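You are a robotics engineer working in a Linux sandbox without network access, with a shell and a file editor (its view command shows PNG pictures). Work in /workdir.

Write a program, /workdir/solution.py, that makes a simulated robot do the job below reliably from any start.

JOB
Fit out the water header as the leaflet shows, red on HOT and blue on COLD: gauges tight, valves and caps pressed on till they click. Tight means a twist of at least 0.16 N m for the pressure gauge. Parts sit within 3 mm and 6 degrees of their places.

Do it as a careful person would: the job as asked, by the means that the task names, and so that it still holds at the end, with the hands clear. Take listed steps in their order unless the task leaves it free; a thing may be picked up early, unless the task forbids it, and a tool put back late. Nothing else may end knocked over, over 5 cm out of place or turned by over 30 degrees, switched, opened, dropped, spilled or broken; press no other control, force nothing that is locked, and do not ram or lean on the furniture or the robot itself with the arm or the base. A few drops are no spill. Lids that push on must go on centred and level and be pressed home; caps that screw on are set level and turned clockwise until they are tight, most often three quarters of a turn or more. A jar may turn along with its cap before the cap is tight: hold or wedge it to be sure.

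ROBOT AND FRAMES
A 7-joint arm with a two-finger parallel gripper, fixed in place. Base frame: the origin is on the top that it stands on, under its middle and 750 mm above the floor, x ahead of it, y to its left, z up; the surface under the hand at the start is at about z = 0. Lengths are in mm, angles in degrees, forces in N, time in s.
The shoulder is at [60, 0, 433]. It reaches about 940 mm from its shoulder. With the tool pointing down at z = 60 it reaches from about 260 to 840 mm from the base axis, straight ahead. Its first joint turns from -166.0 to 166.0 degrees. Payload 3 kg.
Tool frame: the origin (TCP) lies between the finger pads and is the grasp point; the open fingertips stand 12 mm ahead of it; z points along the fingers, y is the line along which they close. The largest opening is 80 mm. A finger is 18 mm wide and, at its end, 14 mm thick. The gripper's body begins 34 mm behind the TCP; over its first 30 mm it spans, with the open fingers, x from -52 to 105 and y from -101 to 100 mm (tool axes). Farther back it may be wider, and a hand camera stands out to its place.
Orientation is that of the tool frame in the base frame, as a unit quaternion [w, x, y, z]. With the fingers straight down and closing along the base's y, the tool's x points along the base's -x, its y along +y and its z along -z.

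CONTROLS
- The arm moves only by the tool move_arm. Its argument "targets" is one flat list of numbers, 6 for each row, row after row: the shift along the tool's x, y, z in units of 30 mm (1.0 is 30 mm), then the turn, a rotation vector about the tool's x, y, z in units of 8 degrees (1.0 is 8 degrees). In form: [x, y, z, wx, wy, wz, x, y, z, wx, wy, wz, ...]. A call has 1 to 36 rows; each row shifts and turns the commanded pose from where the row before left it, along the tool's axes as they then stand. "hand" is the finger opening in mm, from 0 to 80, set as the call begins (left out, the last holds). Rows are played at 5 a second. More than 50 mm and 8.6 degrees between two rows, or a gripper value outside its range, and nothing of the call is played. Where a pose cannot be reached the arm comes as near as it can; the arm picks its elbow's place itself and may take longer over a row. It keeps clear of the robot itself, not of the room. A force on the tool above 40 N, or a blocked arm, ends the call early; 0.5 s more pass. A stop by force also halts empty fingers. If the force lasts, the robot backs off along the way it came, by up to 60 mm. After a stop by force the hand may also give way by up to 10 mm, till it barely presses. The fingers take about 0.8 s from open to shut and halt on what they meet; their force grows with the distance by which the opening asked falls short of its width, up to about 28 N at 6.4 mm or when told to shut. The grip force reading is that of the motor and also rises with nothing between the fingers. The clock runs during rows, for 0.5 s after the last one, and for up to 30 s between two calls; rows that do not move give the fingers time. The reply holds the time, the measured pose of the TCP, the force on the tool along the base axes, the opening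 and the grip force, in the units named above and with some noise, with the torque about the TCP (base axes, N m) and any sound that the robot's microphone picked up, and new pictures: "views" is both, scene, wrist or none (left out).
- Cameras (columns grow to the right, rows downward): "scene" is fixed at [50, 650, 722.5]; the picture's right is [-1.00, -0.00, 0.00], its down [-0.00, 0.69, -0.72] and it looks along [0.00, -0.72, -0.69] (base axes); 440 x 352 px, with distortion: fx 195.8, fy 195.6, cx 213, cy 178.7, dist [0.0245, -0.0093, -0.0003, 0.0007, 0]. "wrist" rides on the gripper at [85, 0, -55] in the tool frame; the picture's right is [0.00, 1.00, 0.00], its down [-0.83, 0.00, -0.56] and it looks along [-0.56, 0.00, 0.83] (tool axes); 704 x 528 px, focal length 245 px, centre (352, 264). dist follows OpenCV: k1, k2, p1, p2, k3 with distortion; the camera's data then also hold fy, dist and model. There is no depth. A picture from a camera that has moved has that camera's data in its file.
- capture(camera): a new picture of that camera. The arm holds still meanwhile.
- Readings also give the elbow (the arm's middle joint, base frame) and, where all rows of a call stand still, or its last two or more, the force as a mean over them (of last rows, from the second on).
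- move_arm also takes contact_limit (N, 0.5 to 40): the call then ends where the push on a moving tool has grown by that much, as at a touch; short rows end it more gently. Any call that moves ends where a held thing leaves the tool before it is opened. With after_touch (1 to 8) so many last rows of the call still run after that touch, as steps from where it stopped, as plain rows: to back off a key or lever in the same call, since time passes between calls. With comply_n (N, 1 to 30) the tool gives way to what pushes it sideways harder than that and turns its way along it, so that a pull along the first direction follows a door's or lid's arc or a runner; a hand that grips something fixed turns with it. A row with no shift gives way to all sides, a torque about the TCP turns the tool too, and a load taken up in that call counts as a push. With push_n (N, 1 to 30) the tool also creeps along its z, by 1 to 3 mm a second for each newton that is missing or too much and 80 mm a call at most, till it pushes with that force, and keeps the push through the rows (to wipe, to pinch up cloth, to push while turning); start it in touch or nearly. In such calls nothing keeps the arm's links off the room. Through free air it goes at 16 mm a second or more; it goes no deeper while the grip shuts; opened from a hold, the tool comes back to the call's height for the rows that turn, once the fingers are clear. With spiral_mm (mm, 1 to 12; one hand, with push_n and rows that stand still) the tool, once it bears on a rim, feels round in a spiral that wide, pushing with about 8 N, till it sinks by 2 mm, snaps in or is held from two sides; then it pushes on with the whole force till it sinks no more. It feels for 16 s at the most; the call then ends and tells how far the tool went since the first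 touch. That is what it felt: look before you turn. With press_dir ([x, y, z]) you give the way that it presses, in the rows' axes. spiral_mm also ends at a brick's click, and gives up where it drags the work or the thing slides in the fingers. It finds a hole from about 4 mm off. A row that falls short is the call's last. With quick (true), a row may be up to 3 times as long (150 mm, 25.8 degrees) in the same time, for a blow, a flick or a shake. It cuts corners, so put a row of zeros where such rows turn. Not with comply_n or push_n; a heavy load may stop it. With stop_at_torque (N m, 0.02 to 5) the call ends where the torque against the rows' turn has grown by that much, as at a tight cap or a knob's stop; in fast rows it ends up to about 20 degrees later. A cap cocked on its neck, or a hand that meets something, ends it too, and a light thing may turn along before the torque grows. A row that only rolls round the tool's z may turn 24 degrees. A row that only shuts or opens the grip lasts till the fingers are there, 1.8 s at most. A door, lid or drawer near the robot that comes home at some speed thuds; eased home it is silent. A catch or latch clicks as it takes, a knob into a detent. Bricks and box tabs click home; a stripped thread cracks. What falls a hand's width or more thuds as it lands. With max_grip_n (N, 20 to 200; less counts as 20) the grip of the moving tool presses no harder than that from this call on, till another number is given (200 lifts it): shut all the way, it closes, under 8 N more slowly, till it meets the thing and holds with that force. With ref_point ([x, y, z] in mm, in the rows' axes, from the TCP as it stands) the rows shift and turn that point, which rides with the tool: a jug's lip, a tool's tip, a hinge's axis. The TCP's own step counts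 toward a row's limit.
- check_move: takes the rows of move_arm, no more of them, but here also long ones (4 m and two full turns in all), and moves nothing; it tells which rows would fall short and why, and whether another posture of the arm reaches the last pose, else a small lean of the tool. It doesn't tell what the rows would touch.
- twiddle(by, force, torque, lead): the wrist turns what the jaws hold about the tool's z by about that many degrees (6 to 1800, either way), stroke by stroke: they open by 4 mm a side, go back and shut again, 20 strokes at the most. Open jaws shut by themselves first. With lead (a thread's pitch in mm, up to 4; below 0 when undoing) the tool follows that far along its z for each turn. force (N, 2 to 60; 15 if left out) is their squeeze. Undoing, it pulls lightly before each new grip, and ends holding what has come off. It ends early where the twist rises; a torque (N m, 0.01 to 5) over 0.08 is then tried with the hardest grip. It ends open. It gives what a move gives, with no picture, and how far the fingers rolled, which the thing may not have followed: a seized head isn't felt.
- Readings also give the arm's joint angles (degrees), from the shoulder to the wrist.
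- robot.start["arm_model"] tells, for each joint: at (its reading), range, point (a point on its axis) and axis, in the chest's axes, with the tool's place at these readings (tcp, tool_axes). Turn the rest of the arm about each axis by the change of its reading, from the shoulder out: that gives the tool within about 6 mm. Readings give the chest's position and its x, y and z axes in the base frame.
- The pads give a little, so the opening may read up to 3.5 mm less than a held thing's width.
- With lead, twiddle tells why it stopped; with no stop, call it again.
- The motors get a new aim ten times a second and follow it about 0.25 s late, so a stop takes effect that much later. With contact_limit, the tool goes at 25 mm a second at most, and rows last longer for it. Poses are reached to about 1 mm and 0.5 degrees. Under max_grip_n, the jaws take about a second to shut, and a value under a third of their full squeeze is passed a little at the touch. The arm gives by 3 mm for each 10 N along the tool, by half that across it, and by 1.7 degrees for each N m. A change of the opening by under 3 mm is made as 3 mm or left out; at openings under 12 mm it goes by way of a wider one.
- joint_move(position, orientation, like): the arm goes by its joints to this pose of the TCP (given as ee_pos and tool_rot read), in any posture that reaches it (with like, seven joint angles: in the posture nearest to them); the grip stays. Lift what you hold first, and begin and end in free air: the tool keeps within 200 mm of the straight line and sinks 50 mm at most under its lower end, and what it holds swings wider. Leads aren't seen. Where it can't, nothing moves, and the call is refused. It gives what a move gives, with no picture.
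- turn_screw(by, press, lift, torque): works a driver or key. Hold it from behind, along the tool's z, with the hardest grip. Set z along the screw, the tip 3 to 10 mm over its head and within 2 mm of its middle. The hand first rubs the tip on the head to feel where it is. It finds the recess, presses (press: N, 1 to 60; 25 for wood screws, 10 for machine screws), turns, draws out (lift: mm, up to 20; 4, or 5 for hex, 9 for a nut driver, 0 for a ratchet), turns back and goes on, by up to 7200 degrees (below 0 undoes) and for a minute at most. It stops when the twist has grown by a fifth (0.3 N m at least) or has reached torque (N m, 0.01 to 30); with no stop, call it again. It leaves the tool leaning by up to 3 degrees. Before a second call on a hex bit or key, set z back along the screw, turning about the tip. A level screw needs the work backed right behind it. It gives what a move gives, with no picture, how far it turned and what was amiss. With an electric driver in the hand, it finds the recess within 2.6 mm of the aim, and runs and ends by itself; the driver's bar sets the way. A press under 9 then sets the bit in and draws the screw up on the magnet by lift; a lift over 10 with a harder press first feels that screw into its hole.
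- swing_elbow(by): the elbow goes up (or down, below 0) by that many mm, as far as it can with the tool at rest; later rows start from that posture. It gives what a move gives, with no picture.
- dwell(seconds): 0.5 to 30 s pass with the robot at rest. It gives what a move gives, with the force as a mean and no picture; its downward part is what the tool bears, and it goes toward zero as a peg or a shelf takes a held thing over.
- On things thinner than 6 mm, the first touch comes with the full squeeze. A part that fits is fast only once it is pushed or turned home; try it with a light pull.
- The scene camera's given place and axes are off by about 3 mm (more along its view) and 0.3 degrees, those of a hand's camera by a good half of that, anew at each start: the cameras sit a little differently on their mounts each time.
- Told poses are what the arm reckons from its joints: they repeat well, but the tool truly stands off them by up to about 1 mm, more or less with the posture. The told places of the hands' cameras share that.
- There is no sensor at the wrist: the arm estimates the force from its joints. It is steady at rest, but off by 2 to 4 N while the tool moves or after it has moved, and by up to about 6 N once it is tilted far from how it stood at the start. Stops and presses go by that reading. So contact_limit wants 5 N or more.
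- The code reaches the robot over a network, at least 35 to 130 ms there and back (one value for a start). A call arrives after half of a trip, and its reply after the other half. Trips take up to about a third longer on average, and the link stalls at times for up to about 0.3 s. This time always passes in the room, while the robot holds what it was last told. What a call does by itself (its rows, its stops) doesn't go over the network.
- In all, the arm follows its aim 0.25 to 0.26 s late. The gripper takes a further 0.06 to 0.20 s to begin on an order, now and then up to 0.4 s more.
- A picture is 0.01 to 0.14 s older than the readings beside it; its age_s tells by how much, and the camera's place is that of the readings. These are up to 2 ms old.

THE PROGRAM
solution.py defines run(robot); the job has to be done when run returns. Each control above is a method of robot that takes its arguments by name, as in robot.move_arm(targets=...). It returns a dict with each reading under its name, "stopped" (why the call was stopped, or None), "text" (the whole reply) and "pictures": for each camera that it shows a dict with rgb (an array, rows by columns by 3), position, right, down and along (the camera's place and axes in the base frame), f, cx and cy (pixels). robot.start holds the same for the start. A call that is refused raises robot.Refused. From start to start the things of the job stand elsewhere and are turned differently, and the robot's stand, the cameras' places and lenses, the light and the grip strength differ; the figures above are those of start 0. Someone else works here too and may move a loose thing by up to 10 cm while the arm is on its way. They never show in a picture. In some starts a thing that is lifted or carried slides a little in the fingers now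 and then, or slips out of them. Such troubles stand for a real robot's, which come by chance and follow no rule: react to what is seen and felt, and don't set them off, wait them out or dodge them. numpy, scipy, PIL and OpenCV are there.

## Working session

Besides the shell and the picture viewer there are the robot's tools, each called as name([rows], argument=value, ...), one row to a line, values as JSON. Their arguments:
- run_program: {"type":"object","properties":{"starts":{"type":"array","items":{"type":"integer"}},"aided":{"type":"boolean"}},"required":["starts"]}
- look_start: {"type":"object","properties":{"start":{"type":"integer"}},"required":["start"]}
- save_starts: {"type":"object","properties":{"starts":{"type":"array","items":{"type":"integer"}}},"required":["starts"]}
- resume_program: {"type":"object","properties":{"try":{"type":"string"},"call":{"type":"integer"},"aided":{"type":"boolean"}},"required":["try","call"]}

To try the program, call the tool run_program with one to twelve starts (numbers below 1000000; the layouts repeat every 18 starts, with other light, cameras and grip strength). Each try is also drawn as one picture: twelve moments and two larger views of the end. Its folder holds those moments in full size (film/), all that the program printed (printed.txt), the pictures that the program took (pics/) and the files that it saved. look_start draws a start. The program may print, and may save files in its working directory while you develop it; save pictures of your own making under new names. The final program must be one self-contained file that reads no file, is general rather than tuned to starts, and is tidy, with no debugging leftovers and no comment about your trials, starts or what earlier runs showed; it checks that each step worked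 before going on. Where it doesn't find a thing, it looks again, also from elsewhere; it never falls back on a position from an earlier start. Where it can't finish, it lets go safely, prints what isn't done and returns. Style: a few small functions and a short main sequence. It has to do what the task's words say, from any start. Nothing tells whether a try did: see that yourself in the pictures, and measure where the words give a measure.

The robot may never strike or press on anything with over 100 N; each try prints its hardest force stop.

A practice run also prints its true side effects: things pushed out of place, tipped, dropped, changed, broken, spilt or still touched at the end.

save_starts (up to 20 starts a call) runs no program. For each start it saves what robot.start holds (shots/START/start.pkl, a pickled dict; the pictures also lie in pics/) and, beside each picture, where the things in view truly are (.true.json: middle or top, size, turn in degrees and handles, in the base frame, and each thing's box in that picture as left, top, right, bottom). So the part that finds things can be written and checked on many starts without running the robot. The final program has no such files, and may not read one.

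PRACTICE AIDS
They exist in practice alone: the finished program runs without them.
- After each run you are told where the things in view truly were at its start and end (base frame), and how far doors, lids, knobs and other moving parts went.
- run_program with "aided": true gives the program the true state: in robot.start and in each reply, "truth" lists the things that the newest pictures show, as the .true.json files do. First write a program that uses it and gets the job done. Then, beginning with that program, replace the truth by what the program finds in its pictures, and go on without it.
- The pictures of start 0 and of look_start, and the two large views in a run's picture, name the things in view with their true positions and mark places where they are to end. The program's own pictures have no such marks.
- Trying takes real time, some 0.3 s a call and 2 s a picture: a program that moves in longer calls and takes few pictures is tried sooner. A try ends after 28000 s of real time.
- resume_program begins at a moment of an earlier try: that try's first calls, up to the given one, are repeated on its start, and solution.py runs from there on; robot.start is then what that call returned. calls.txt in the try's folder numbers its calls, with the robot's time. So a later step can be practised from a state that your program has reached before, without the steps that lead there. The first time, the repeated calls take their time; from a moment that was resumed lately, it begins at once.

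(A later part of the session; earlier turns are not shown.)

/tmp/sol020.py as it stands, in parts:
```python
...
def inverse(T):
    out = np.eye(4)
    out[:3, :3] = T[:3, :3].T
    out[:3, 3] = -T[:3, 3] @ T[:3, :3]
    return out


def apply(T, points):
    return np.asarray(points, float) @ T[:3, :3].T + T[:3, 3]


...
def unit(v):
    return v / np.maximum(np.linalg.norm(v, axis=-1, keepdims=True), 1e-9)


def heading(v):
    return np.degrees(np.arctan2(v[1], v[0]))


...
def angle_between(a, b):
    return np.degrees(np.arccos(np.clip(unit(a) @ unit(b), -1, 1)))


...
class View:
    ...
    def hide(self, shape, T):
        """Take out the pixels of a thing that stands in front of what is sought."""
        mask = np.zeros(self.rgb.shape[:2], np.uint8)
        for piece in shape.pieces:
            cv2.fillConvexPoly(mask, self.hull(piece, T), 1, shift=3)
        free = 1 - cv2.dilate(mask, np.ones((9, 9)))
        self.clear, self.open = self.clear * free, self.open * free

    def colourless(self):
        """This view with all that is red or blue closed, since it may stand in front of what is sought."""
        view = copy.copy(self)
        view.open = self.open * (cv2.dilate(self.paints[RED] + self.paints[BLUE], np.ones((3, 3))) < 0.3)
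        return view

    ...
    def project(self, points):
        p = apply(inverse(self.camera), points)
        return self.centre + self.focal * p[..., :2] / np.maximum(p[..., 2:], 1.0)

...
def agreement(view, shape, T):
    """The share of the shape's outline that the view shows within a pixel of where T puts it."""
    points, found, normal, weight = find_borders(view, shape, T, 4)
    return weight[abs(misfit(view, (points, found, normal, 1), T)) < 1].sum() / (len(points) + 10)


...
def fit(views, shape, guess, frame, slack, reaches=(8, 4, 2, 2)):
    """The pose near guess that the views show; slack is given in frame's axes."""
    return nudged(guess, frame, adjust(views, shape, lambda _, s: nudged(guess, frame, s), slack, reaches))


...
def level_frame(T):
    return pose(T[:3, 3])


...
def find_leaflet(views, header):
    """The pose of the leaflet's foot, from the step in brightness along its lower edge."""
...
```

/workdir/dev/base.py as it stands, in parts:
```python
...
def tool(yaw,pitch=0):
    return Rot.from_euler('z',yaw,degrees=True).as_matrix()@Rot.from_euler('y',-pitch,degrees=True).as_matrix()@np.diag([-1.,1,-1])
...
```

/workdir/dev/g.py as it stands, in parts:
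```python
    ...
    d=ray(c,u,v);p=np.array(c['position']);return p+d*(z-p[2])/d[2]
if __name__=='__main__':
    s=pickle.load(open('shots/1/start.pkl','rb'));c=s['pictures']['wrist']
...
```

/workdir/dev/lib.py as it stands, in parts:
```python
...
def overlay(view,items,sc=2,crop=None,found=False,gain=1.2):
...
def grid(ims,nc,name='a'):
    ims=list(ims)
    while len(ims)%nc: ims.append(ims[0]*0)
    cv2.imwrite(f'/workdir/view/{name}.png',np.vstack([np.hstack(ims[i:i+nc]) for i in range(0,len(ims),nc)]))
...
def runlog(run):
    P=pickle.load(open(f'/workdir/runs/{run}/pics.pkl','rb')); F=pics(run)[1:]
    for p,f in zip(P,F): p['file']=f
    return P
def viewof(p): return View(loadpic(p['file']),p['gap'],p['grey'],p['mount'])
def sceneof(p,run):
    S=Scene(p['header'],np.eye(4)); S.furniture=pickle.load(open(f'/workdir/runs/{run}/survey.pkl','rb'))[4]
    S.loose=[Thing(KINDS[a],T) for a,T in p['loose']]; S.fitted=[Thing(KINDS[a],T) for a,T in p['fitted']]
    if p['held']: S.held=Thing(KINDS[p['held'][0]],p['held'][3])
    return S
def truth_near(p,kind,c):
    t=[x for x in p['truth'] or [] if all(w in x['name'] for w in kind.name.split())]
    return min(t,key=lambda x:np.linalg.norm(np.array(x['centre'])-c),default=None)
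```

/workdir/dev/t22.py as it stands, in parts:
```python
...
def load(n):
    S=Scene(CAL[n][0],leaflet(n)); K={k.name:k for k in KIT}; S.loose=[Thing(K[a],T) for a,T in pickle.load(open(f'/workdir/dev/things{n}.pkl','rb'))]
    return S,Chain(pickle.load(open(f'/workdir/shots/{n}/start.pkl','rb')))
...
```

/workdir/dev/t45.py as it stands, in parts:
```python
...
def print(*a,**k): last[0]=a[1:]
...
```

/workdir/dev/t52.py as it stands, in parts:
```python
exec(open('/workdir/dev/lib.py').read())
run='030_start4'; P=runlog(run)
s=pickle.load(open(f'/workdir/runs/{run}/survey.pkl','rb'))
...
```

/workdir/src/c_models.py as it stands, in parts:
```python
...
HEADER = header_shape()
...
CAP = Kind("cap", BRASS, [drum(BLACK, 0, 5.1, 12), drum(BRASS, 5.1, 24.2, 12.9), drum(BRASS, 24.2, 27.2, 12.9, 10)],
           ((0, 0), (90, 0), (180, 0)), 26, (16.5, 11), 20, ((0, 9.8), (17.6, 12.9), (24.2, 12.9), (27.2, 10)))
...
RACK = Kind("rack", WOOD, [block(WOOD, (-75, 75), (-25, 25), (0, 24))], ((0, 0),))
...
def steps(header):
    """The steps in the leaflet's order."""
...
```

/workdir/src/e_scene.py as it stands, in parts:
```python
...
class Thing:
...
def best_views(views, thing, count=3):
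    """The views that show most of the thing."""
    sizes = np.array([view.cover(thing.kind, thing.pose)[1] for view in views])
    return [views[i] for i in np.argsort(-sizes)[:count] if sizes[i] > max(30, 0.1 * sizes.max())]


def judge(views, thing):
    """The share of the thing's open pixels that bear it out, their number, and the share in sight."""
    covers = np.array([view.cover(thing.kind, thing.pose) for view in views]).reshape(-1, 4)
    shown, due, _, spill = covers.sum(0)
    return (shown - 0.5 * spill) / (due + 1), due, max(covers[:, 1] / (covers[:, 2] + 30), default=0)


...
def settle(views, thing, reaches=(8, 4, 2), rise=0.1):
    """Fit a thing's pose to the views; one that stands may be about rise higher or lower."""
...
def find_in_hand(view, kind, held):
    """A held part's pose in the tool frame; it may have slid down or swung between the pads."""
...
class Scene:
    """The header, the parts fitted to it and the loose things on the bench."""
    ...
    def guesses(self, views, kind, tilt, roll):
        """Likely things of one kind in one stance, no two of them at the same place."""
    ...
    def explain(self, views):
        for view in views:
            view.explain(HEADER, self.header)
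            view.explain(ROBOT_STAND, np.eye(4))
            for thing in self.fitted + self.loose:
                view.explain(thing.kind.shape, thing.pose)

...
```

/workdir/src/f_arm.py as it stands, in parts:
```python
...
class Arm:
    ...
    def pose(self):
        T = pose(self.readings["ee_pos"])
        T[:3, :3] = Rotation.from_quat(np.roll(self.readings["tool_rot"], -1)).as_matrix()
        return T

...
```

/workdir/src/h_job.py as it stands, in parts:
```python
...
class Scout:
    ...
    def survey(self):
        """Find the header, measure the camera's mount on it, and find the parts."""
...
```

View /workdir/view/a.png

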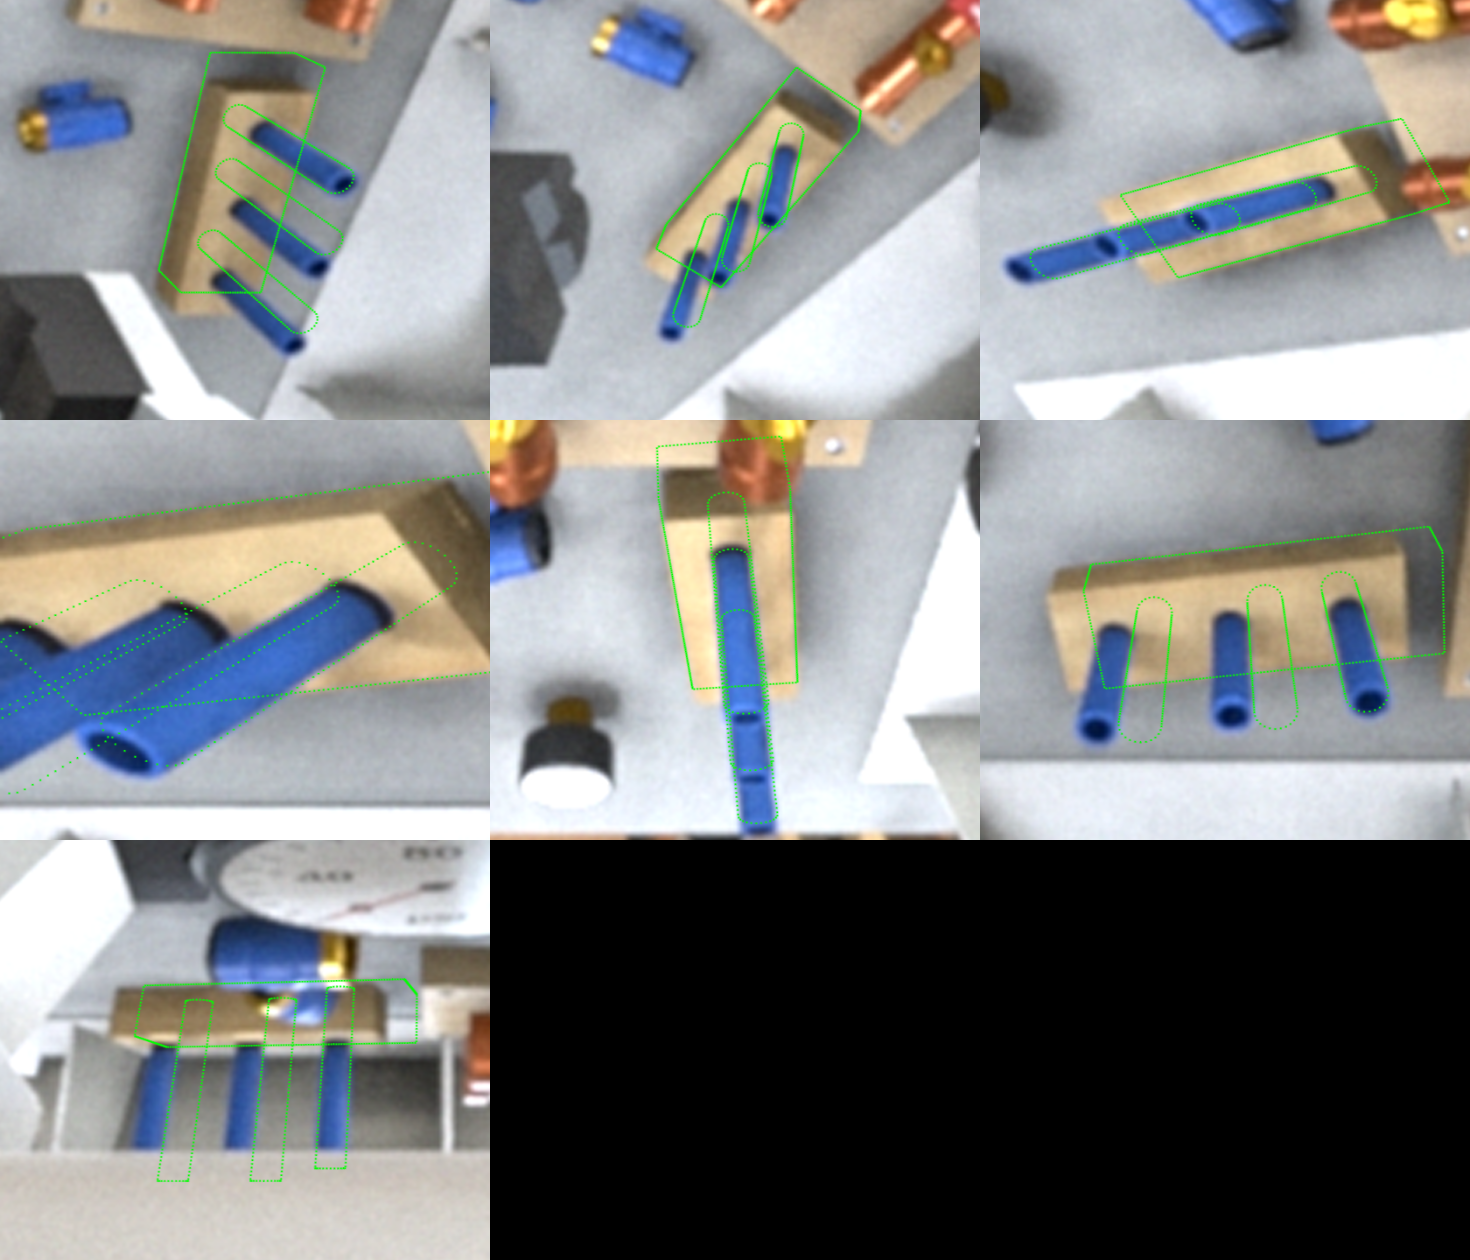

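```bash
cd /workdir; cat > dev/t53.py <<'E'
exec(open('/workdir/dev/lib.py').read())
import time
def survey_views(run):
    P=runlog(run); s=pickle.load(open(f'/workdir/runs/{run}/survey.pkl','rb'))
    V=[]
    for p in P[:11]:
        p['mount']=s[1]; p['grey']=s[2]; V.append(viewof(p))
    return P,s,V
if __name__=='__main__':
  run='030_start4'; P,s,V=survey_views(run); hd=s[0]; H=inverse(hd)
  S=Scene(hd,find_leaflet(V,hd)); S.explain(V)
  W=[v.colourless() for v in V]
  for t in S.guesses(W,RACK,0,0):
    b=best_views(W,t)
    if not b: continue
    u=settle(b,t)
    print(apply(H,t.centre),heading((H@t.pose)[:,0]),[W.index(v)+1 for v in b],'->',apply(H,u.centre),heading((H@u.pose)[:,0]),judge(W,u),[round(agreement(v,RACK.shape,u.pose),2) for v in b])
    for dx in (-24,-12,12,24):
        u=settle(b,Thing(RACK,t.pose@pose(X*dx))); print('    ',dx,apply(H,u.centre),judge(W,u),[round(agreement(v,RACK.shape,u.pose),2) for v in b])
E
OMP_NUM_THREADS=1 python3 dev/t53.py
```

```text
[-217.   -9.   12.] 175.0177801317373 [8, 11, 3] -> [-224.61   -7.63   12.02] 175.8304116849313 (np.float64(0.9614443222914265), np.float64(20068.0), np.float64(0.883899118648934)) [np.float64(0.5), np.float64(0.69), np.float64(0.38)]
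     -24 [-190.04  -10.12   12.  ] (np.float64(0.9301927847157198), np.float64(16346.0), np.float64(0.7004804611464278)) [np.float64(0.37), np.float64(0.5), np.float64(0.24)]
     -12 [-209.61   -8.73   12.  ] (np.float64(0.9171581080586997), np.float64(18425.0), np.float64(0.8033938115667617)) [np.float64(0.42), np.float64(0.43), np.float64(0.29)]
     12 [-224.64   -7.62   12.02] (np.float64(0.9618768630292838), np.float64(20064.0), np.float64(0.883899118648934)) [np.float64(0.5), np.float64(0.69), np.float64(0.38)]
     24 [-240.42   -6.49   12.  ] (np.float64(0.8400222786874931), np.float64(20505.0), np.float64(0.9021182317629975)) [np.float64(0.47), np.float64(0.47), np.float64(0.23)]
[-241.   -9.   12.] 175.0177801317373 [8, 11, 3] -> [-240.65   -6.48   12.  ] 175.86477729681272 (np.float64(0.8385429354696633), np.float64(20496.0), np.float64(0.9025014595589886)) [np.float64(0.47), np.float64(0.48), np.float64(0.23)]
     -24 [-224.61   -7.63   12.02] (np.float64(0.9614443222914265), np.float64(20068.0), np.float64(0.883899118648934)) [np.float64(0.5), np.float64(0.69), np.float64(0.38)]
     -12 [-224.64   -7.63   12.02] (np.float64(0.9618301577597943), np.float64(20060.0), np.float64(0.883899118648934)) [np.float64(0.5), np.float64(0.69), np.float64(0.38)]
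     12 [-247.64   -5.96   12.01] (np.float64(0.7885305136432433), np.float64(20351.0), np.float64(0.9210499645282254)) [np.float64(0.49), np.float64(0.43), np.float64(0.21)]
     24 [-256.36   -5.33   11.99] (np.float64(0.7200490573833436), np.float64(20008.0), np.float64(0.93960690887433)) [np.float64(0.41), np.float64(0.41), np.float64(0.2)]
[-197.   -9.   12.] 175.0177801317373 [8, 11, 3] -> [-190.67  -10.07   12.  ] 175.93383850949425 (np.float64(0.9289065154500591), np.float64(16356.0), np.float64(0.7089028912538816)) [np.float64(0.37), np.float64(0.44), np.float64(0.26)]
     -24 [-170.77  -11.44   11.99] (np.float64(0.9278782924739295), np.float64(14413.0), np.float64(0.5705071295272951)) [np.float64(0.33), np.float64(0.32), np.float64(0.23)]
     -12 [-189.59  -10.14   12.  ] (np.float64(0.9292965807928902), np.float64(16327.0), np.float64(0.6989400972956386)) [np.float64(0.37), np.float64(0.49), np.float64(0.25)]
     12 [-210.36   -8.67   12.  ] (np.float64(0.9154958952323159), np.float64(18480.0), np.float64(0.8010944963156758)) [np.float64(0.42), np.float64(0.43), np.float64(0.31)]
     24 [-224.62   -7.63   12.02] (np.float64(0.9613949599669236), np.float64(20074.0), np.float64(0.883899118648934)) [np.float64(0.5), np.float64(0.69), np.float64(0.38)]
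[-169.  -13.   12.] 175.0177801317373 [8, 11, 3] -> [-168.72  -11.58   11.99] 176.07299652229037 (np.float64(0.9285692634326382), np.float64(14205.0), np.float64(0.5585028320537544)) [np.float64(0.33), np.float64(0.31), np.float64(0.24)]
     -24 [-142.95  -13.3    12.  ] (np.float64(0.9137527337540378), np.float64(11506.0), np.float64(0.420256111757858)) [np.float64(0.24), np.float64(0.23), np.float64(0.19)]
     -12 [-159.01  -12.22   12.  ] (np.float64(0.9246512434287194), np.float64(13214.0), np.float64(0.4947024206721842)) [np.float64(0.29), np.float64(0.27), np.float64(0.19)]
     12 [-189.43  -10.15   12.  ] (np.float64(0.9302488684364348), np.float64(16278.0), np.float64(0.6993524848506741)) [np.float64(0.37), np.float64(0.49), np.float64(0.25)]
     24 [-190.06  -10.11   12.  ] (np.float64(0.9298287438773799), np.float64(16355.0), np.float64(0.7004804611464278)) [np.float64(0.37), np.float64(0.49), np.float64(0.24)]
[319.  43.  12.] -174.98221986826272 [8, 10, 2] -> [321.89  41.95  11.97] -172.96966241157878 (np.float64(0.8612140425073935), np.float64(14905.0), np.float64(0.8527483826742641)) [np.float64(0.47), np.float64(0.45), np.float64(0.47)]
     -24 [337.72  43.87  12.03] (np.float64(0.9370069419110512), np.float64(14693.0), np.float64(0.8506017819893786)) [np.float64(0.65), np.float64(0.8), np.float64(0.71)]
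     -12 [337.7   43.86  12.03] (np.float64(0.9368794232744274), np.float64(14695.0), np.float64(0.8506017819893786)) [np.float64(0.65), np.float64(0.8), np.float64(0.71)]
     12 [307.46  40.17  11.97] (np.float64(0.857638000931773), np.float64(14366.0), np.float64(0.8023455115689335)) [np.float64(0.43), np.float64(0.43), np.float64(0.45)]
     24 [301.59  39.45  11.99] (np.float64(0.8462096484622541), np.float64(13973.0), np.float64(0.7704054464026205)) [np.float64(0.4), np.float64(0.38), np.float64(0.44)]
```

```bash
cd /workdir; cat > dev/t54.py <<'E'
exec(open('/workdir/dev/lib.py').read())
import builtins
def print(*a,**k): pass
P_=builtins.print
ims=[]
for run in sys.argv[1:]:
    P=runlog(run); L=open(f'/workdir/runs/{run}/log.txt').read().split('\n')
    for n,(a,b,c) in enumerate(zip(L,L[1:],L[2:])):
        if 'picture' in a and 'cap' in b and 'site' in c:
            i=int(a.split()[-1]); p=P[i-1]; v=viewof(p); S=sceneof(p,run); ST=steps(S.header); k=len(S.fitted); st=ST[k]; H=inverse(S.header)
            held=find_in_hand(v,CAP,p['held'][1]); v.hide(CAP.shape,v.tool@held)
            site=fit([v],HEADER,S.header,level_frame(st.seat),(1,1,1,.01,.01,.03),(4,2,2))
            u=ST[k-6]; T0=site@H@u.seat
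            T=fit([v],u.kind.shape,T0,level_frame(T0),(.3,.3,.3,1.2,1.2,.1),(8,4,2,2))
            d=(apply(T,Z*80)-apply(T0,Z*80))
            cap=Thing(CAP,v.tool@held); tr=truth_near(p,CAP,cap.centre); sd=(T0-u.seat)[:3,3]
            ts=truth_near(p,u.kind,apply(T,Z*40))
            R=v.tool[:3,:3]; fw=unit(-R[:,0]*[1,1,0]); sdw=np.cross(Z,fw); M=np.array([fw,sdw,Z])
            foot=[l for l in L[n:n+12] if l.startswith('   foot')]
            P_(run[4:],i,'pitch',round(p['held'][2][2]),'top',M@d,'agree',round(agreement(v,u.kind.shape,T0),2),round(agreement(v,u.kind.shape,T),2),'tilt',round(angle_between(T[:3,2],Z),1),ts and ts['tilt'],'stub err',ts and (M@(ts['centre']-apply(T,Z*40))).round(1),'cap err',tr and (M@(tr['centre']-cap.centre)).round(1),tr and tr['tilt'],round(cap.tilt,1),foot[0][8:13] if foot else '')
E
OMP_NUM_THREADS=1 python3 dev/t54.py 026_start5 027_start12 027_start15 027_start16 030_start2 030_start4 030_start8
```

```text
start5 83 pitch 0 top [ 1.11 -0.69  0.  ] agree 0.43 0.64 tilt 0.9 0 stub err [ 0.9  0.5 -0.8] cap err [-0.3  0.5 -0.4] 0 0.6 157.2
start5 86 pitch 0 top [ 0.47 -0.48 -0.  ] agree 0.52 0.68 tilt 0.6 0 stub err [-0.   0.3 -0.7] cap err [  3.5  76.1 -34.4] 0 0.7 157.4
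start5 89 pitch 0 top [0.08 0.23 0.01] agree 0.59 0.62 tilt 0.2 0 stub err [-0.1  0.3 -0.9] cap err [-0.8  0.6 -0.3] 0 0.7 156.9
start5 92 pitch -15 top [ 0.26 -0.89  0.11] agree 0.36 0.52 tilt 0.6 0 stub err [ 0.   0.5 -0.7] cap err [-0.   0.2 -0.6] 0 0.1 157.0
start5 95 pitch 0 top [2.43 0.02 0.15] agree 0.53 0.63 tilt 1.8 1 stub err [ 0.6  0.3 -0.5] cap err [-0.1  0.9 -0.1] 0 1.0 173.3
start5 96 pitch 0 top [ 1.85 -0.05  0.14] agree 0.53 0.57 tilt 1.4 1 stub err [ 0.1  0.7 -0.5] cap err [ 0.2  0.8 -0.3] 0 0.2 157.3
start5 99 pitch 30 top [ 0.7  -2.05 -0.13] agree 0.16 0.56 tilt 1.5 1 stub err [ 0.7 -0.1 -0.5] cap err [-1.7  0.  -0.8] 0 0.7 172.9
start5 100 pitch 30 top [ 0.36 -1.77 -0.11] agree 0.19 0.53 tilt 1.3 1 stub err [ 0.9 -0.3 -0.2] cap err [-1.3  0.9  0.2] 3 1.1 156.3
start12 82 pitch 0 top [ 2.11 -0.04  0.1 ] agree 0.56 0.69 tilt 1.5 1 stub err [ 0.8 -0.4 -0.7] cap err [-0.5 -0.5  0.3] 0 0.4 156.8
start12 85 pitch 0 top [1.75 0.05 0.07] agree 0.57 0.69 tilt 1.3 1 stub err [ 0.  -1.  -0.3] cap err [ 0.2 -0.5 -0.1] 0 0.6 157.1
start12 88 pitch 0 top [2.58 0.71 0.07] agree 0.4 0.71 tilt 1.8 1 stub err [ 0.2 -1.2 -0.5] cap err [ -2.8  74.2 -33.8] 0 0.5 156.8
start12 93 pitch 0 top [ 2.07 -0.14  0.11] agree 0.58 0.68 tilt 1.6 1 stub err [-0.4 -0.6 -0.4] cap err [-0.4 -0.6  0.1] 0 0.2 156.9
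start12 98 pitch 0 top [1.63 1.06 0.06] agree 0.25 0.72 tilt 1.4 1 stub err [-0.3 -0.5 -0.4] cap err [-0.4 -1.   0.2] 0 0.4 156.9
start12 103 pitch 0 top [1.45 1.35 0.02] agree 0.21 0.69 tilt 1.4 1 stub err [-0.1 -1.  -0.4] cap err [ 0.  -1.1 -0.2] 1 0.9 157.1
start15 85 pitch 0 top [ 0.79 -0.74  0.02] agree 0.44 0.71 tilt 0.7 1 stub err [ 1.2  0.1 -0.7] cap err [0.3 0.2 0.4] 0 0.3 172.0
start15 88 pitch 0 top [ 0.58 -1.   -0.03] agree 0.34 0.75 tilt 0.9 1 stub err [ 1.2  0.5 -0.6] cap err [ 0.4 -0.3 -0.6] 0 0.2 157.0
start15 92 pitch 0 top [ 1.26 -0.92 -0.05] agree 0.43 0.73 tilt 1.3 1 stub err [ 0.7  0.3 -0. ] cap err [  9.8  74.6 -34.3] 0 0.1 156.9
start15 95 pitch -15 top [-1.66 -0.25 -0.04] agree 0.68 0.66 tilt 1.0 1 stub err [ 0.8 -0.4 -0.4] cap err [ 0.3  0.  -0.4] 0 0.5 156.8
start15 98 pitch -30 top [-2.22  0.12 -0.11] agree 0.63 0.75 tilt 1.4 1 stub err [2.5 0.4 0.3] cap err [ 0.4  0.5 -0.3] 0 0.9 156.7
start15 101 pitch 15 top [ 0.49 -1.14  0.12] agree 0.33 0.73 tilt 1.1 1 stub err [ 1.5 -0.2 -0.3] cap err [-0.3 -0.5 -0. ] 0 0.6 156.6
start16 82 pitch 0 top [ 0.28 -1.   -0.05] agree 0.3 0.7 tilt 0.6 0 stub err [ 1.1 -0.8 -1.1] cap err [ 0.1 -0.4 -0.4] 0 0.2 157.2
start16 85 pitch 0 top [ 1.12 -0.65 -0.01] agree 0.46 0.7 tilt 0.9 1 stub err [ 1.3 -0.1 -0.9] cap err [ 0.3 -0.5 -0.3] 0 0.4 157.1
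start16 88 pitch 0 top [ 0.86 -0.63  0.01] agree 0.54 0.72 tilt 0.8 1 stub err [ 1.3 -0.1 -0.7] cap err [ -0.6  75.2 -34.4] 0 0.3 157.4
start16 91 pitch -15 top [ 0.03 -0.75  0.08] agree 0.45 0.61 tilt 0.4 1 stub err [ 1.1  0.5 -0.7] cap err [0.6 0.2 0.1] 0 0.6 157.3
start16 96 pitch -15 top [ 0.73 -0.46  0.11] agree 0.49 0.58 tilt 0.5 1 stub err [ 1.5 -0.2 -0.6] cap err [ 1.  -0.2 -0.5] 0 0.4 157.7
start16 101 pitch 0 top [ 0.86 -0.26  0.07] agree 0.6 0.72 tilt 0.8 0 stub err [ 0.4 -0.2 -0.7] cap err [ 0.4 -0.3 -0.3] 0 0.2 157.6
start2 79 pitch 0 top [ 0.4   0.06 -0.1 ] agree 0.72 0.72 tilt 0.6 0 stub err [0.5 0.2 0. ] cap err [ 0.8  0.1 -0.4] 0 0.2 157.1
start2 82 pitch 0 top [ 0.9  -0.35 -0.08] agree 0.59 0.69 tilt 0.9 1 stub err [ 0.8 -0.3 -0.1] cap err [ -1.6  74.4 -34.4] 0 0.4 157.4
start2 85 pitch 0 top [ 1.09 -0.48 -0.03] agree 0.64 0.74 tilt 1.1 1 stub err [0.9 0.2 0. ] cap err [ 0.6  0.7 -0.1] 0 0.5 157.0
start2 88 pitch -15 top [-0.08  0.19  0.07] agree 0.69 0.68 tilt 0.1 0 stub err [ 0.9 -0.  -0.1] cap err [ 0.7 -0.5 -0.5] 0 0.4 157.2
start2 91 pitch 0 top [0.79 0.34 0.03] agree 0.6 0.7 tilt 0.8 1 stub err [ 1.2 -0.2 -0.6] cap err [-0.4  0.  -0.1] 0 0.2 156.9
start2 94 pitch -30 top [-3.33 -0.79 -0.11] agree 0.54 0.74 tilt 2.3 1 stub err [ 2.6  0.1 -0.1] cap err [ 0.6 -0.1 -0.7] 0 0.8 157.4
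start4 99 pitch 0 top [ 1.66  0.53 -0.06] agree 0.37 0.65 tilt 1.3 1 stub err [-1.2 -0.3 -0.4] cap err [-141.1 -154.1 -190.6] 0 0.7 157.1
start4 102 pitch 0 top [ 1.69  0.2  -0.05] agree 0.54 0.65 tilt 1.3 1 stub err [-1.4  0.2 -0.4] cap err [-1.7 -0.4  0.2] 0 0.4 157.0
start4 105 pitch -30 top [-8.91  2.04 -0.54] agree 0.41 0.4 tilt 6.4 1 stub err [ 4.3 -0.5 -0. ] cap err [-1.1 -0.   0.2] 0 0.7 156.9
start4 110 pitch 0 top [1.53 0.27 0.03] agree 0.53 0.64 tilt 1.2 1 stub err [-1.   0.  -0.2] cap err [-1.3  0.2 -0.1] 0 0.6 157.0
start4 113 pitch 30 top [ 0.28 -0.36 -0.  ] agree 0.49 0.6 tilt 0.6 0 stub err [-0.1 -0.5 -0.4] cap err [-3.  -0.1 -0.5] 0 0.3 157.3
start4 116 pitch 15 top [ 2.9  -0.37 -0.03] agree 0.44 0.63 tilt 2.2 1 stub err [-0.5 -0.3 -0.1] cap err [-1.6 -0.1  0.2] 0 1.0 173.8
start4 117 pitch 15 top [ 2.45 -0.73 -0.13] agree 0.34 0.66 tilt 1.9 1 stub err [-1.  -0.7 -0.4] cap err [-2.2 -0.7 -0.7] 1 0.2 167.1
start8 87 pitch 0 top [ 0.87 -0.52 -0.04] agree 0.5 0.7 tilt 0.8 1 stub err [ 0.6  0.6 -0.5] cap err [-0.7  1.1 -0.1] 0 0.3 157.3
start8 90 pitch 0 top [ 0.66 -0.55 -0.02] agree 0.57 0.72 tilt 0.7 0 stub err [ 0.8  0.7 -0.5] cap err [ 0.1  0.8 -0.2] 0 0.1 157.1
start8 93 pitch 0 top [ 1.2  -0.47 -0.04] agree 0.58 0.72 tilt 1.0 1 stub err [ 0.6  0.4 -0.4] cap err [ 0.2  0.7 -0.3] 0 0.5 157.3
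start8 96 pitch -15 top [-1.05 -1.01  0.03] agree 0.32 0.65 tilt 0.9 1 stub err [ 1.4  0.5 -0.2] cap err [ 0.8  0.8 -0. ] 0 0.1 157.2
start8 99 pitch -30 top [-2.87 -0.18 -0.11] agree 0.61 0.85 tilt 1.8 1 stub err [ 1.6  1.4 -0.5] cap err [-0.5  1.1 -0.7] 0 0.8 156.9
start8 104 pitch -15 top [-2.27 -0.24 -0.04] agree 0.67 0.66 tilt 1.5 0 stub err [ 0.9  1.3 -0.5] cap err [  4.1  75.6 -34.4] 0 0.5 156.9
```

```bash
cd /workdir; cat > dev/t55.py <<'E'
exec(open('/workdir/dev/lib.py').read())
import builtins
def print(*a,**k): pass
P_=builtins.print
ims=[]
for run in sys.argv[1:]:
    P=runlog(run); L=open(f'/workdir/runs/{run}/log.txt').read().split('\n'); stored={}
    for n,(a,b,c) in enumerate(zip(L,L[1:],L[2:])):
        if 'picture' in a and 'on seat' in b and 'stub' in c:
            i=int(a.split()[-1]); p=P[i-1]; v=viewof(p); S=sceneof(p,run); ST=steps(S.header); k=len(S.fitted); st=ST[k]; H=inverse(S.header)
            site=fit([v],HEADER,S.header,level_frame(st.seat),(1,1,1,.01,.01,.03),(4,2,2))
            T0=site@H@st.seat
            T=fit([v],st.kind.shape,T0,level_frame(T0),(.2,.2,.2,1.2,1.2,.1),(8,4,2,2))
            stored[k]=(inverse(T0)@T, angle_between(v.tool[:3,2],-Z))
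        if 'picture' in a and 'cap' in b and 'site' in c:
            i=int(a.split()[-1]); p=P[i-1]; v=viewof(p); S=sceneof(p,run); ST=steps(S.header); k=len(S.fitted); st=ST[k]; H=inverse(S.header)
            held=find_in_hand(v,CAP,p['held'][1]); v.hide(CAP.shape,v.tool@held)
            site=fit([v],HEADER,S.header,level_frame(st.seat),(1,1,1,.01,.01,.03),(4,2,2))
            u=ST[k-6]; T0=site@H@u.seat
            T=fit([v],u.kind.shape,T0,level_frame(T0),(.2,.2,.2,1.2,1.2,.1),(8,4,2,2))
            T1=T0@stored[k-6][0]
            T2=fit([v],u.kind.shape,T1,level_frame(T1),(.1,.1,.1,.4,.4,.1),(3,2))
            top=lambda T: (apply(inverse(T0)@T,Z*80))[:2].round(1)
            P_(run[4:],i,'pitch',round(p['held'][2][2]),'aimview',top(T),'stored',top(T1),round(stored[k-6][1]),'refined',top(T2))
            if p['held'][2][2]<-20 or p['held'][2][2]>20:
                c=v.project(apply(st.seat,Z*15)); x,y=int(c[0]),int(c[1])
                ims.append(cv2.resize(overlay(v,[(u.kind.shape,T1),(CAP.shape,v.tool@held)],4,(x-60,y-70,x+60,y+70),gain=1.5),(420,490)))
grid(ims[:8],4)
E
OMP_NUM_THREADS=1 python3 dev/t55.py 026_start5 027_start12 027_start15 027_start16 030_start2 030_start4 030_start8
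```

```text
start5 83 pitch 0 aimview [0.7 1.1] stored [0.7 1. ] 1 refined [0.8 1.1]
start5 86 pitch 0 aimview [0.5 0.5] stored [0.4 0.5] 1 refined [0.5 0.5]
start5 89 pitch 0 aimview [-0.3  0.1] stored [0.  0.1] 1 refined [-0.2  0.1]
start5 92 pitch -15 aimview [0.9 0.2] stored [0.8 0.7] 15 refined [0.9 0.5]
start5 95 pitch 0 aimview [0.1 2.5] stored [0.2 2.1] 14 refined [0.2 2.5]
start5 96 pitch 0 aimview [0.2 1.9] stored [0.2 2.1] 14 refined [0.2 2. ]
start5 99 pitch 30 aimview [1. 2.] stored [1.2 1.5] 1 refined [1.2 1.8]
start5 100 pitch 30 aimview [1.  1.6] stored [1.2 1.5] 1 refined [1.1 1.5]
start12 82 pitch 0 aimview [0.2 2.2] stored [0.2 2.1] 1 refined [0.2 2.2]
start12 85 pitch 0 aimview [-0.1  1.8] stored [-0.   1.9] 1 refined [-0.1  1.8]
start12 88 pitch 0 aimview [-0.6  2.7] stored [-0.6  2.7] 1 refined [-0.6  2.7]
start12 93 pitch 0 aimview [0.1 2.1] stored [-0.   1.9] 15 refined [0.1 2.1]
start12 98 pitch 0 aimview [-1.1  1.7] stored [-1.   1.8] 0 refined [-1.1  1.7]
start12 103 pitch 0 aimview [-1.4  1.5] stored [-1.3  1.5] 1 refined [-1.4  1.5]
start15 85 pitch 0 aimview [0.7 0.8] stored [0.8 0.9] 1 refined [0.7 0.8]
start15 88 pitch 0 aimview [1.  0.6] stored [1.1 0.8] 0 refined [1.  0.6]
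start15 92 pitch 0 aimview [0.8 1.3] stored [0.8 1.5] 1 refined [0.8 1.3]
start15 95 pitch -15 aimview [ 0.2 -1.7] stored [0.3 0.4] 15 refined [ 0.3 -0.2]
start15 98 pitch -30 aimview [-1.7 -1.6] stored [0.4 1.1] 1 refined [0.1 0.7]
start15 101 pitch 15 aimview [0.7 1.1] stored [1.  1.2] 1 refined [0.7 1.1]
start16 82 pitch 0 aimview [1.  0.3] stored [1.  0.3] 1 refined [1.  0.3]
start16 85 pitch 0 aimview [0.7 1.1] stored [0.7 1.3] 1 refined [0.7 1.2]
start16 88 pitch 0 aimview [0.6 0.9] stored [0.8 0.9] 15 refined [0.7 0.9]
start16 91 pitch -15 aimview [0.8 0.1] stored [0.8 1.2] 15 refined [0.8 0.9]
start16 96 pitch -15 aimview [0.6 0.7] stored [1.  1.9] 14 refined [0.8 1.6]
start16 101 pitch 0 aimview [0.3 0.9] stored [0.2 0.8] 1 refined [0.3 0.9]
start2 79 pitch 0 aimview [-0.1  0.4] stored [-0.1  0.1] 1 refined [-0.1  0.3]
start2 82 pitch 0 aimview [0.4 0.9] stored [0.4 1. ] 1 refined [0.4 0.9]
start2 85 pitch 0 aimview [0.5 1.1] stored [0.5 1. ] 1 refined [0.5 1.1]
start2 88 pitch -15 aimview [-0.2 -0. ] stored [-0.1  0.9] 1 refined [-0.2  0.3]
start2 91 pitch 0 aimview [-0.3  0.8] stored [-0.4  1. ] 1 refined [-0.4  0.8]
start2 94 pitch -30 aimview [-1.9 -3.1] stored [0.3 0.7] 0 refined [ 0.  -0.1]
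start4 99 pitch 0 aimview [-0.4  1.7] stored [-0.5  1.3] 1 refined [-0.4  1.7]
start4 102 pitch 0 aimview [-0.1  1.7] stored [-0.   1.6] 1 refined [-0.1  1.7]
start4 105 pitch -30 aimview [-2.7 -8.4] stored [-0.6  2. ] 1 refined [-0.9  1.5]
start4 110 pitch 0 aimview [-0.4  1.5] stored [-0.3  1.6] 1 refined [-0.4  1.6]
start4 113 pitch 30 aimview [0.4 0.2] stored [ 0.  -0.1] 2 refined [ 0.4 -0. ]
start4 116 pitch 15 aimview [0.5 2.9] stored [0.  2.3] 14 refined [0.5 2.7]
start4 117 pitch 15 aimview [0.8 2.4] stored [0.  2.3] 14 refined [0.8 2.3]
start8 87 pitch 0 aimview [0.6 0.8] stored [0.5 0.8] 1 refined [0.6 0.8]
start8 90 pitch 0 aimview [0.5 0.7] stored [0.6 0.8] 1 refined [0.5 0.7]
start8 93 pitch 0 aimview [0.4 1.2] stored [0.4 1.2] 1 refined [0.4 1.2]
start8 96 pitch -15 aimview [ 1.1 -1. ] stored [0.9 0.8] 1 refined [1.1 0.2]
start8 99 pitch -30 aimview [-2.1 -2.1] stored [0.3 1.1] 1 refined [-0.2  0.4]
start8 104 pitch -15 aimview [ 0.3 -2.3] stored [0.4 0.3] 0 refined [ 0.2 -0.5]
```

View /workdir/view/a.png

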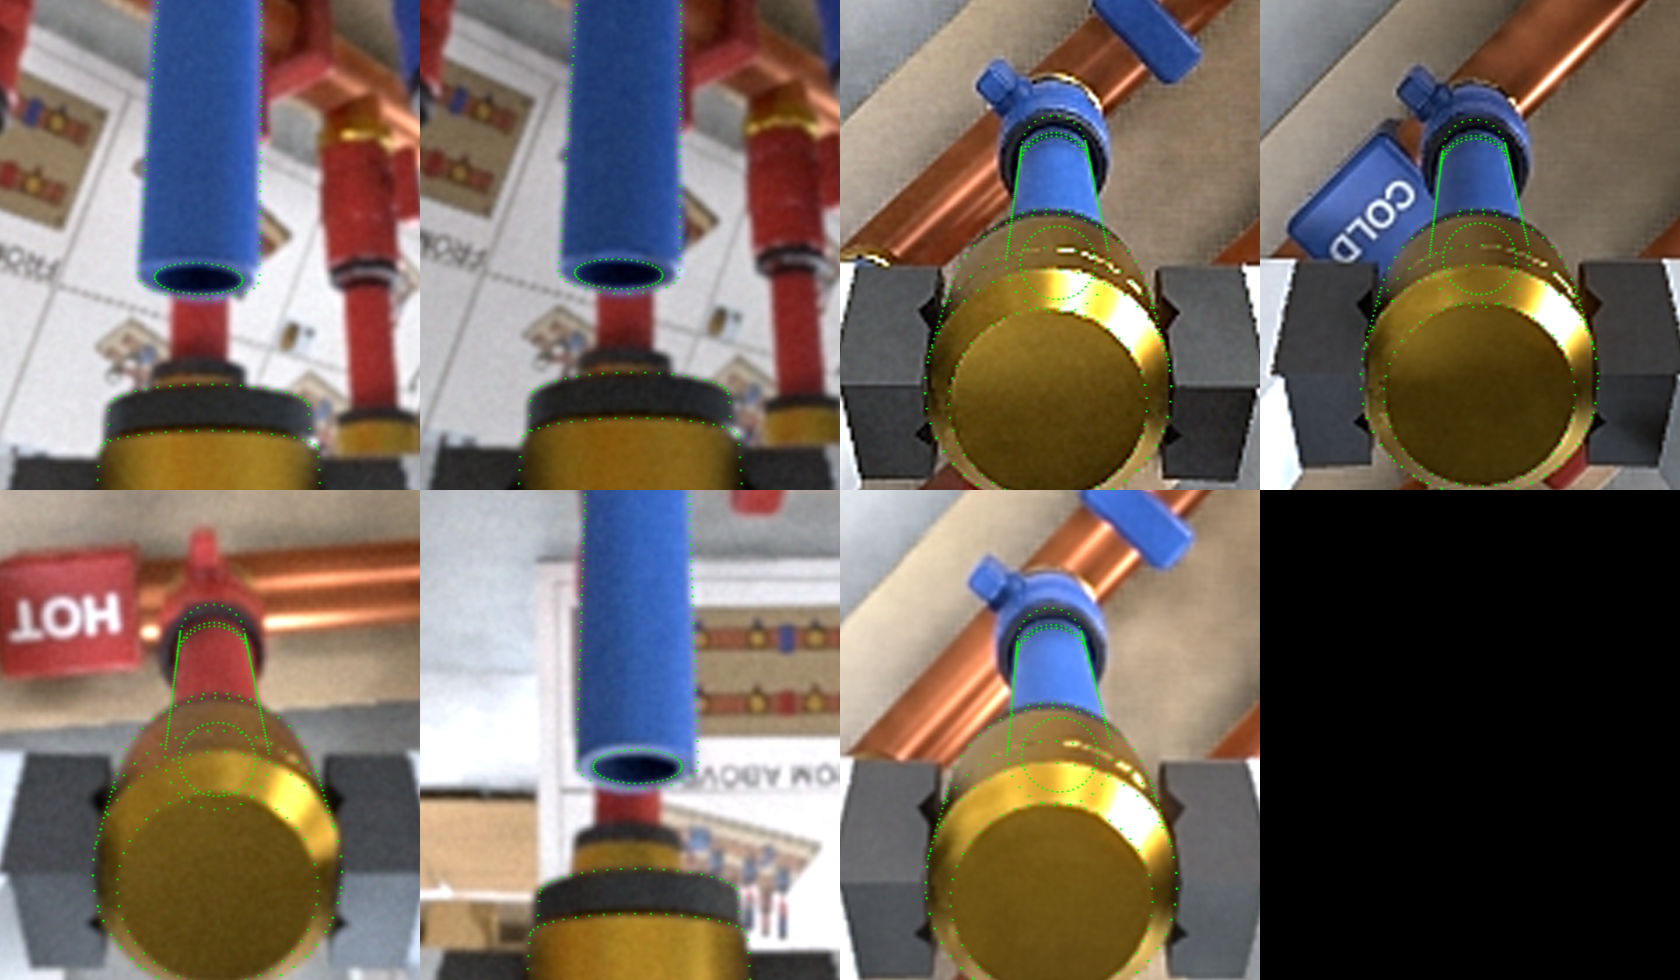

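```bash
cd /workdir; for r in runs/02[67]_* runs/030_*; do grep -h '^   foot' $r/log.txt; done | awk '{k=$6; d=$2-$6; a[k]=a[k] sprintf(" %.1f",d)} END{for(k in a) print k, a[k]}'; for r in runs/02[67]_* runs/030_*; do grep -h '^   screwed' $r/log.txt; done; grep -n -A12 '^   site' runs/030_start8/log.txt | head -60 | cut -c1-260
```

```text
155.49999999999997  16.6 1.5 1.4 1.4 1.2 1.2
56.5  12.2 10.6 9.3 10.6 13.1 13.0 9.3 9.5 11.8 11.1 11.1 11.2 13.3 11.4 11.2 11.2 11.0 9.7 9.1 11.4 11.6 11.4 13.9 13.3 13.4 11.5 11.0 11.2 11.5 9.0 10.8 10.2 12.6 12.9 9.0 11.7 10.9 11.7
94.49999999999999  0.7 0.7 0.4 0.7 0.6 0.7
94.5  0.7 0.4 0.8 1.0 0.4 0.6 0.9 0.5 0.4 1.2 0.6 0.5 1.1 1.0 0.1 0.4 0.3 0.6 0.6 0.5 0.5 0.6 0.8 0.6 0.5 0.7 0.0 0.1 0.3 0.2 0.6 0.4 0.5 0.7 0.6 0.3
155.5  1.7 1.9 1.4 1.6 17.8 1.9 17.4 0.8 1.3 1.6 1.4 1.5 1.4 1.6 1.8 1.6 1.9 1.9 2.2 2.1 1.6 2.0 1.6 1.8 1.5 2.0 1.7 1.6 1.5 1.5 1.8 18.3 11.6 1.8 1.6 1.9 1.8 1.4 1.5
56.499999999999986  9.4 11.9 9.6 10.9 13.5 13.2
55.999999999999986  11.1 3.8 10.2 4.3
56.0  4.6 4.5 10.6 4.0 4.2 4.7 4.7 4.7 4.4 4.3 4.9 4.1 4.3 4.5 4.6
   screwed 55.56660347210597 True
   screwed 55.54375543156012 True
   screwed 55.1579048284698 True
   screwed 55.990748221644004 True
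   screwed 54.90138415974536 True
   screwed 55.55669814780203 True
   screwed 55.46646603084654 True
   screwed 55.20514638361513 True
   screwed 55.77394366574451 True
   screwed 55.98278869855866 True
   screwed 56.16652169715513 True
   screwed 56.33322080712068 True
   screwed 56.02106345629101 True
   screwed 56.3287131170669 True
   screwed 56.4109708125654 True
   screwed 56.5285554576499 True
   screwed 55.61999287740297 True
   screwed 55.89216015172232 True
   screwed 55.49370098579037 True
   screwed 56.65736824574001 True
   screwed 55.56644115199927 True
   screwed 55.42931360278635 True
146:   site [-0.44  0.14  0.25]
147- #130 move_arm {} t 227.3 p [164.4  40.7 109.2] F [0.8, 0.7, 0.1] gap 49.3 j [ -9  25   0 148   1   7 -10]  
148- #131 move_arm {'contact_limit': 7} t 229.9 p [164.1  40.9  93.2] F [1.3, -0.1, 0.8] gap 49.3 j [ -9  28   0 147   1   5 -10] stopped in row 10: the force on the tool changed by as much as was asked; the commanded po 
149-   foot 60.546849365332044 mouth 68.0 seat 56.0
150- #132 twiddle {'by': 720, 'force': 15, 'lead': 1.5, 'torque': 0.25} t 282.4 p [164.2  42.   89.4] F [-0.4, 0.4, -0.1] gap 74.5 j [ -8  28   0 147   4   4 -12]  {'fingers rolled': '720.0', 'strokes': '6'}
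151- #133 twiddle {'by': 720, 'force': 15, 'lead': 1.5, 'torque': 0.25} t 320.2 p [164.1  42.   88.2] F [1.0, -0.7, 0.2] gap 74.5 j [ -9  29   1 147   3   3 -15] the twist at the wrist rose to the torque asked for {'fingers rolled': '344.0', 'strokes': '5'}
152-   screwed 55.56644115199927 True
153- #134 move_arm {'hand': 79.0} t 321.1 p [164.2  42.   88.2] F [1.0, -0.6, 0.1] gap 78.6 j [ -9  29   1 147   3   3 -15]  
154- #135 move_arm {} t 322.5 p [164.1  41.9 133. ] F [0.1, -0.4, -1.8] gap 78.6 j [ -9  20   0 150   3   9 -15]  
155- #136 picture 22
156-   on seat 0.79 0.91 0.91
157-   seen gauge on HOT [-0.08 -0.34  0.24] [-0.38 -0.15 -5.54]
158-take gauge on COLD [-335.34   81.36   19.38] 0 [28. 28.  0.  0.  0. 18.  0.] 2.1 True
--
176:   site [-0.3   0.25  0.21]
177- #152 move_arm {} t 343.9 p [165.  -43.1 108.6] F [0.3, -0.5, 0.3] gap 48.7 j [-11  20   0 162   2  -2 -12]  
178- #153 move_arm {'contact_limit': 7} t 346.5 p [163.9 -42.8  93.3] F [0.6, -1.0, 0.9] gap 48.7 j [-11  24   0 161   2  -5 -12] stopped in row 10: the force on the tool changed by as much as was asked; the commanded po 
179-   foot 60.624236152341005 mouth 68.0 seat 56.0
180- #154 twiddle {'by': 720, 'force': 15, 'lead': 1.5, 'torque': 0.25} t 399.4 p [164.3 -42.   89.9] F [0.4, 0.0, -0.3] gap 73.9 j [ -9  25   1 160  11  -6 -17]  {'fingers rolled': '720.0', 'strokes': '6'}
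181- #155 twiddle {'by': 720, 'force': 15, 'lead': 1.5, 'torque': 0.25} t 437.7 p [164.  -42.6  88.1] F [1.0, 0.2, 0.1] gap 73.4 j [ -9  25   1 160  10  -7 -17] the twist at the wrist rose to the torque asked for {'fingers rolled': '354.0', 'strokes': '5'}
182-   screwed 55.42931360278635 True
183- #156 move_arm {'hand': 79.0} t 438.7 p [164.  -42.6  88. ] F [1.1, 0.2, 0.1] gap 79.5 j [ -9  25   1 160  10  -7 -17]  
184- #157 move_arm {} t 440.2 p [163.8 -43.1 133.1] F [0.8, -0.1, -1.0] gap 79.5 j [ -4  14  -4 164   9   1 -17]  
185- #158 picture 25
186-   on seat 0.94 0.92 0.74
187-   seen gauge on COLD [-0.02 -0.41  0.35] [-0.4  -0.09 -1.48]
188-take red valve on HOT outlet 1 [-428.65  -19.78   13.44] 90 [52. 67.  0.  0.  0. 18.  0.] 10.6 False
--
243:   site [0.26 0.15 0.23]
244- #205 move_arm {} t 508.5 p [-75.2  41.7 134.1] F [0.9, -0.3, -0.6] gap 23.2 j [ 22  22   0 144  -2  13  23]  
245- #206 move_arm {'contact_limit': 7} t 510.8 p [-75.8  41.4 122. ] F [0.0, 0.1, 0.3] gap 23.2 j [ 22  24   0 144  -1  12  23] stopped in row 9: the force on the tool changed by as much as was asked; the commanded pos 
246-   foot 69.0806506431118 mouth 72.5 seat 56.5
247- #207 move_arm {} t 511.9 p [-75.6  41.4 121. ] F [-1.4, 2.2, 3.6] gap 23.2 j [ 22  25   0 144  -1  12  22]  
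248- #208 move_arm {} t 513.1 p [-75.9  41.5 117.1] F [-1.9, 2.7, 3.5] gap 23.2 j [ 22  25   0 143  -1  11  22]  
249- #209 move_arm {} t 514.2 p [-75.5  41.6 115.6] F [-3.0, 4.5, 6.3] gap 23.2 j [ 21  26   1 143  -1  11  22]  
250- #210 move_arm {} t 515.4 p [-75.5  42.3 114.5] F [-3.5, 3.9, 10.1] gap 23.2 j [ 21  26   1 143  -1  11  22]  
251- #211 move_arm {} t 516.5 p [-75.6  42.7 113.5] F [-3.7, 2.6, 15.3] gap 23.2 j [ 22  26   0 143  -1  10  22]  
252- #212 move_arm {} t 517.7 p [-75.7  42.7 113. ] F [-3.6, 1.8, 18.7] gap 23.2 j [ 22  26   0 143  -1  10  22]  
253- #213 move_arm {} t 518.8 p [-75.2  42.4 109.2] F [0.4, 4.3, 14.0] gap 23.2 j [ 22  27   0 143  -1   9  23]  {'heard': 'snap'}
254-   pressed 56.291503087377144 snap 14.0
255- #214 move_arm {} t 519.8 p [-75.4  42.6 109.2] F [0.7, 2.5, 0.4] gap 23.2 j [ 22  27   0 143  -1  10  23]  
--
315:   site [0.14 0.   0.12]
316- #263 move_arm {} t 589.3 p [ -0.7  41.1 133.8] F [0.9, -0.3, -0.5] gap 23.2 j [ 13  20   0 149   0  10  13]  
317- #264 move_arm {'contact_limit': 7} t 591.3 p [ -1.   41.4 122.4] F [-0.1, -0.4, -0.5] gap 23.2 j [ 13  22   0 148   0   9  13] stopped in row 7: the force on the tool changed by as much as was asked; the commanded pos 
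318-   foot 69.39041458637428 mouth 72.5 seat 56.5
319- #265 move_arm {} t 592.5 p [ -0.6  40.9 121.3] F [-0.8, 1.5, 3.1] gap 23.2 j [ 13  23   0 148   0   9  12]  
320- #266 move_arm {} t 593.6 p [ -0.8  41.4 119.4] F [-1.3, 1.6, 7.1] gap 23.2 j [ 13  23   1 148   0   8  12]  
321- #267 move_arm {} t 594.8 p [ -0.7  41.1 115.8] F [0.4, 4.8, 4.1] gap 23.2 j [ 12  24   1 148   1   8  12]  
322- #268 move_arm {} t 595.9 p [ -0.6  41.1 114.5] F [-1.3, 4.7, 10.6] gap 23.2 j [ 12  24   1 148   1   8  12]  
323- #269 move_arm {} t 597.1 p [ -0.3  41.6 113.8] F [-2.6, 4.2, 15.6] gap 23.2 j [ 12  24   1 147   0   8  12]  
324- #270 move_arm {} t 598.2 p [  0.   42.1 112.9] F [-2.0, 4.2, 18.0] gap 23.2 j [ 12  24   1 147   0   7  12]  
325- #271 move_arm {} t 599.4 p [ -0.3  41.8 109.1] F [1.3, 3.8, 14.2] gap 23.2 j [ 13  25   0 147   0   6  12]  {'heard': 'snap'}
326-   pressed 56.101653435914244 snap 14.2
327- #272 move_arm {} t 600.3 p [ -0.4  42.  109.2] F [4.7, 2.4, 0.3] gap 23.2 j [ 13  25   0 147   0   7  12]  
--
390:   site [-0.07 -0.18 -0.02]
391- #324 move_arm {} t 673.0 p [ 75.   41.  133.6] F [1.7, -0.8, 1.3] gap 23.2 j [  4  20  -1 150   0  10   2]  
392- #325 move_arm {'contact_limit': 7} t 675.6 p [ 74.   41.2 118.7] F [1.7, 0.5, -2.7] gap 23.2 j [  4  22  -1 150   0   8   2] stopped in row 10: the force on the tool changed by as much as was asked; the commanded po 
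393-   foot 65.5483940272652 mouth 72.5 seat 56.5
```

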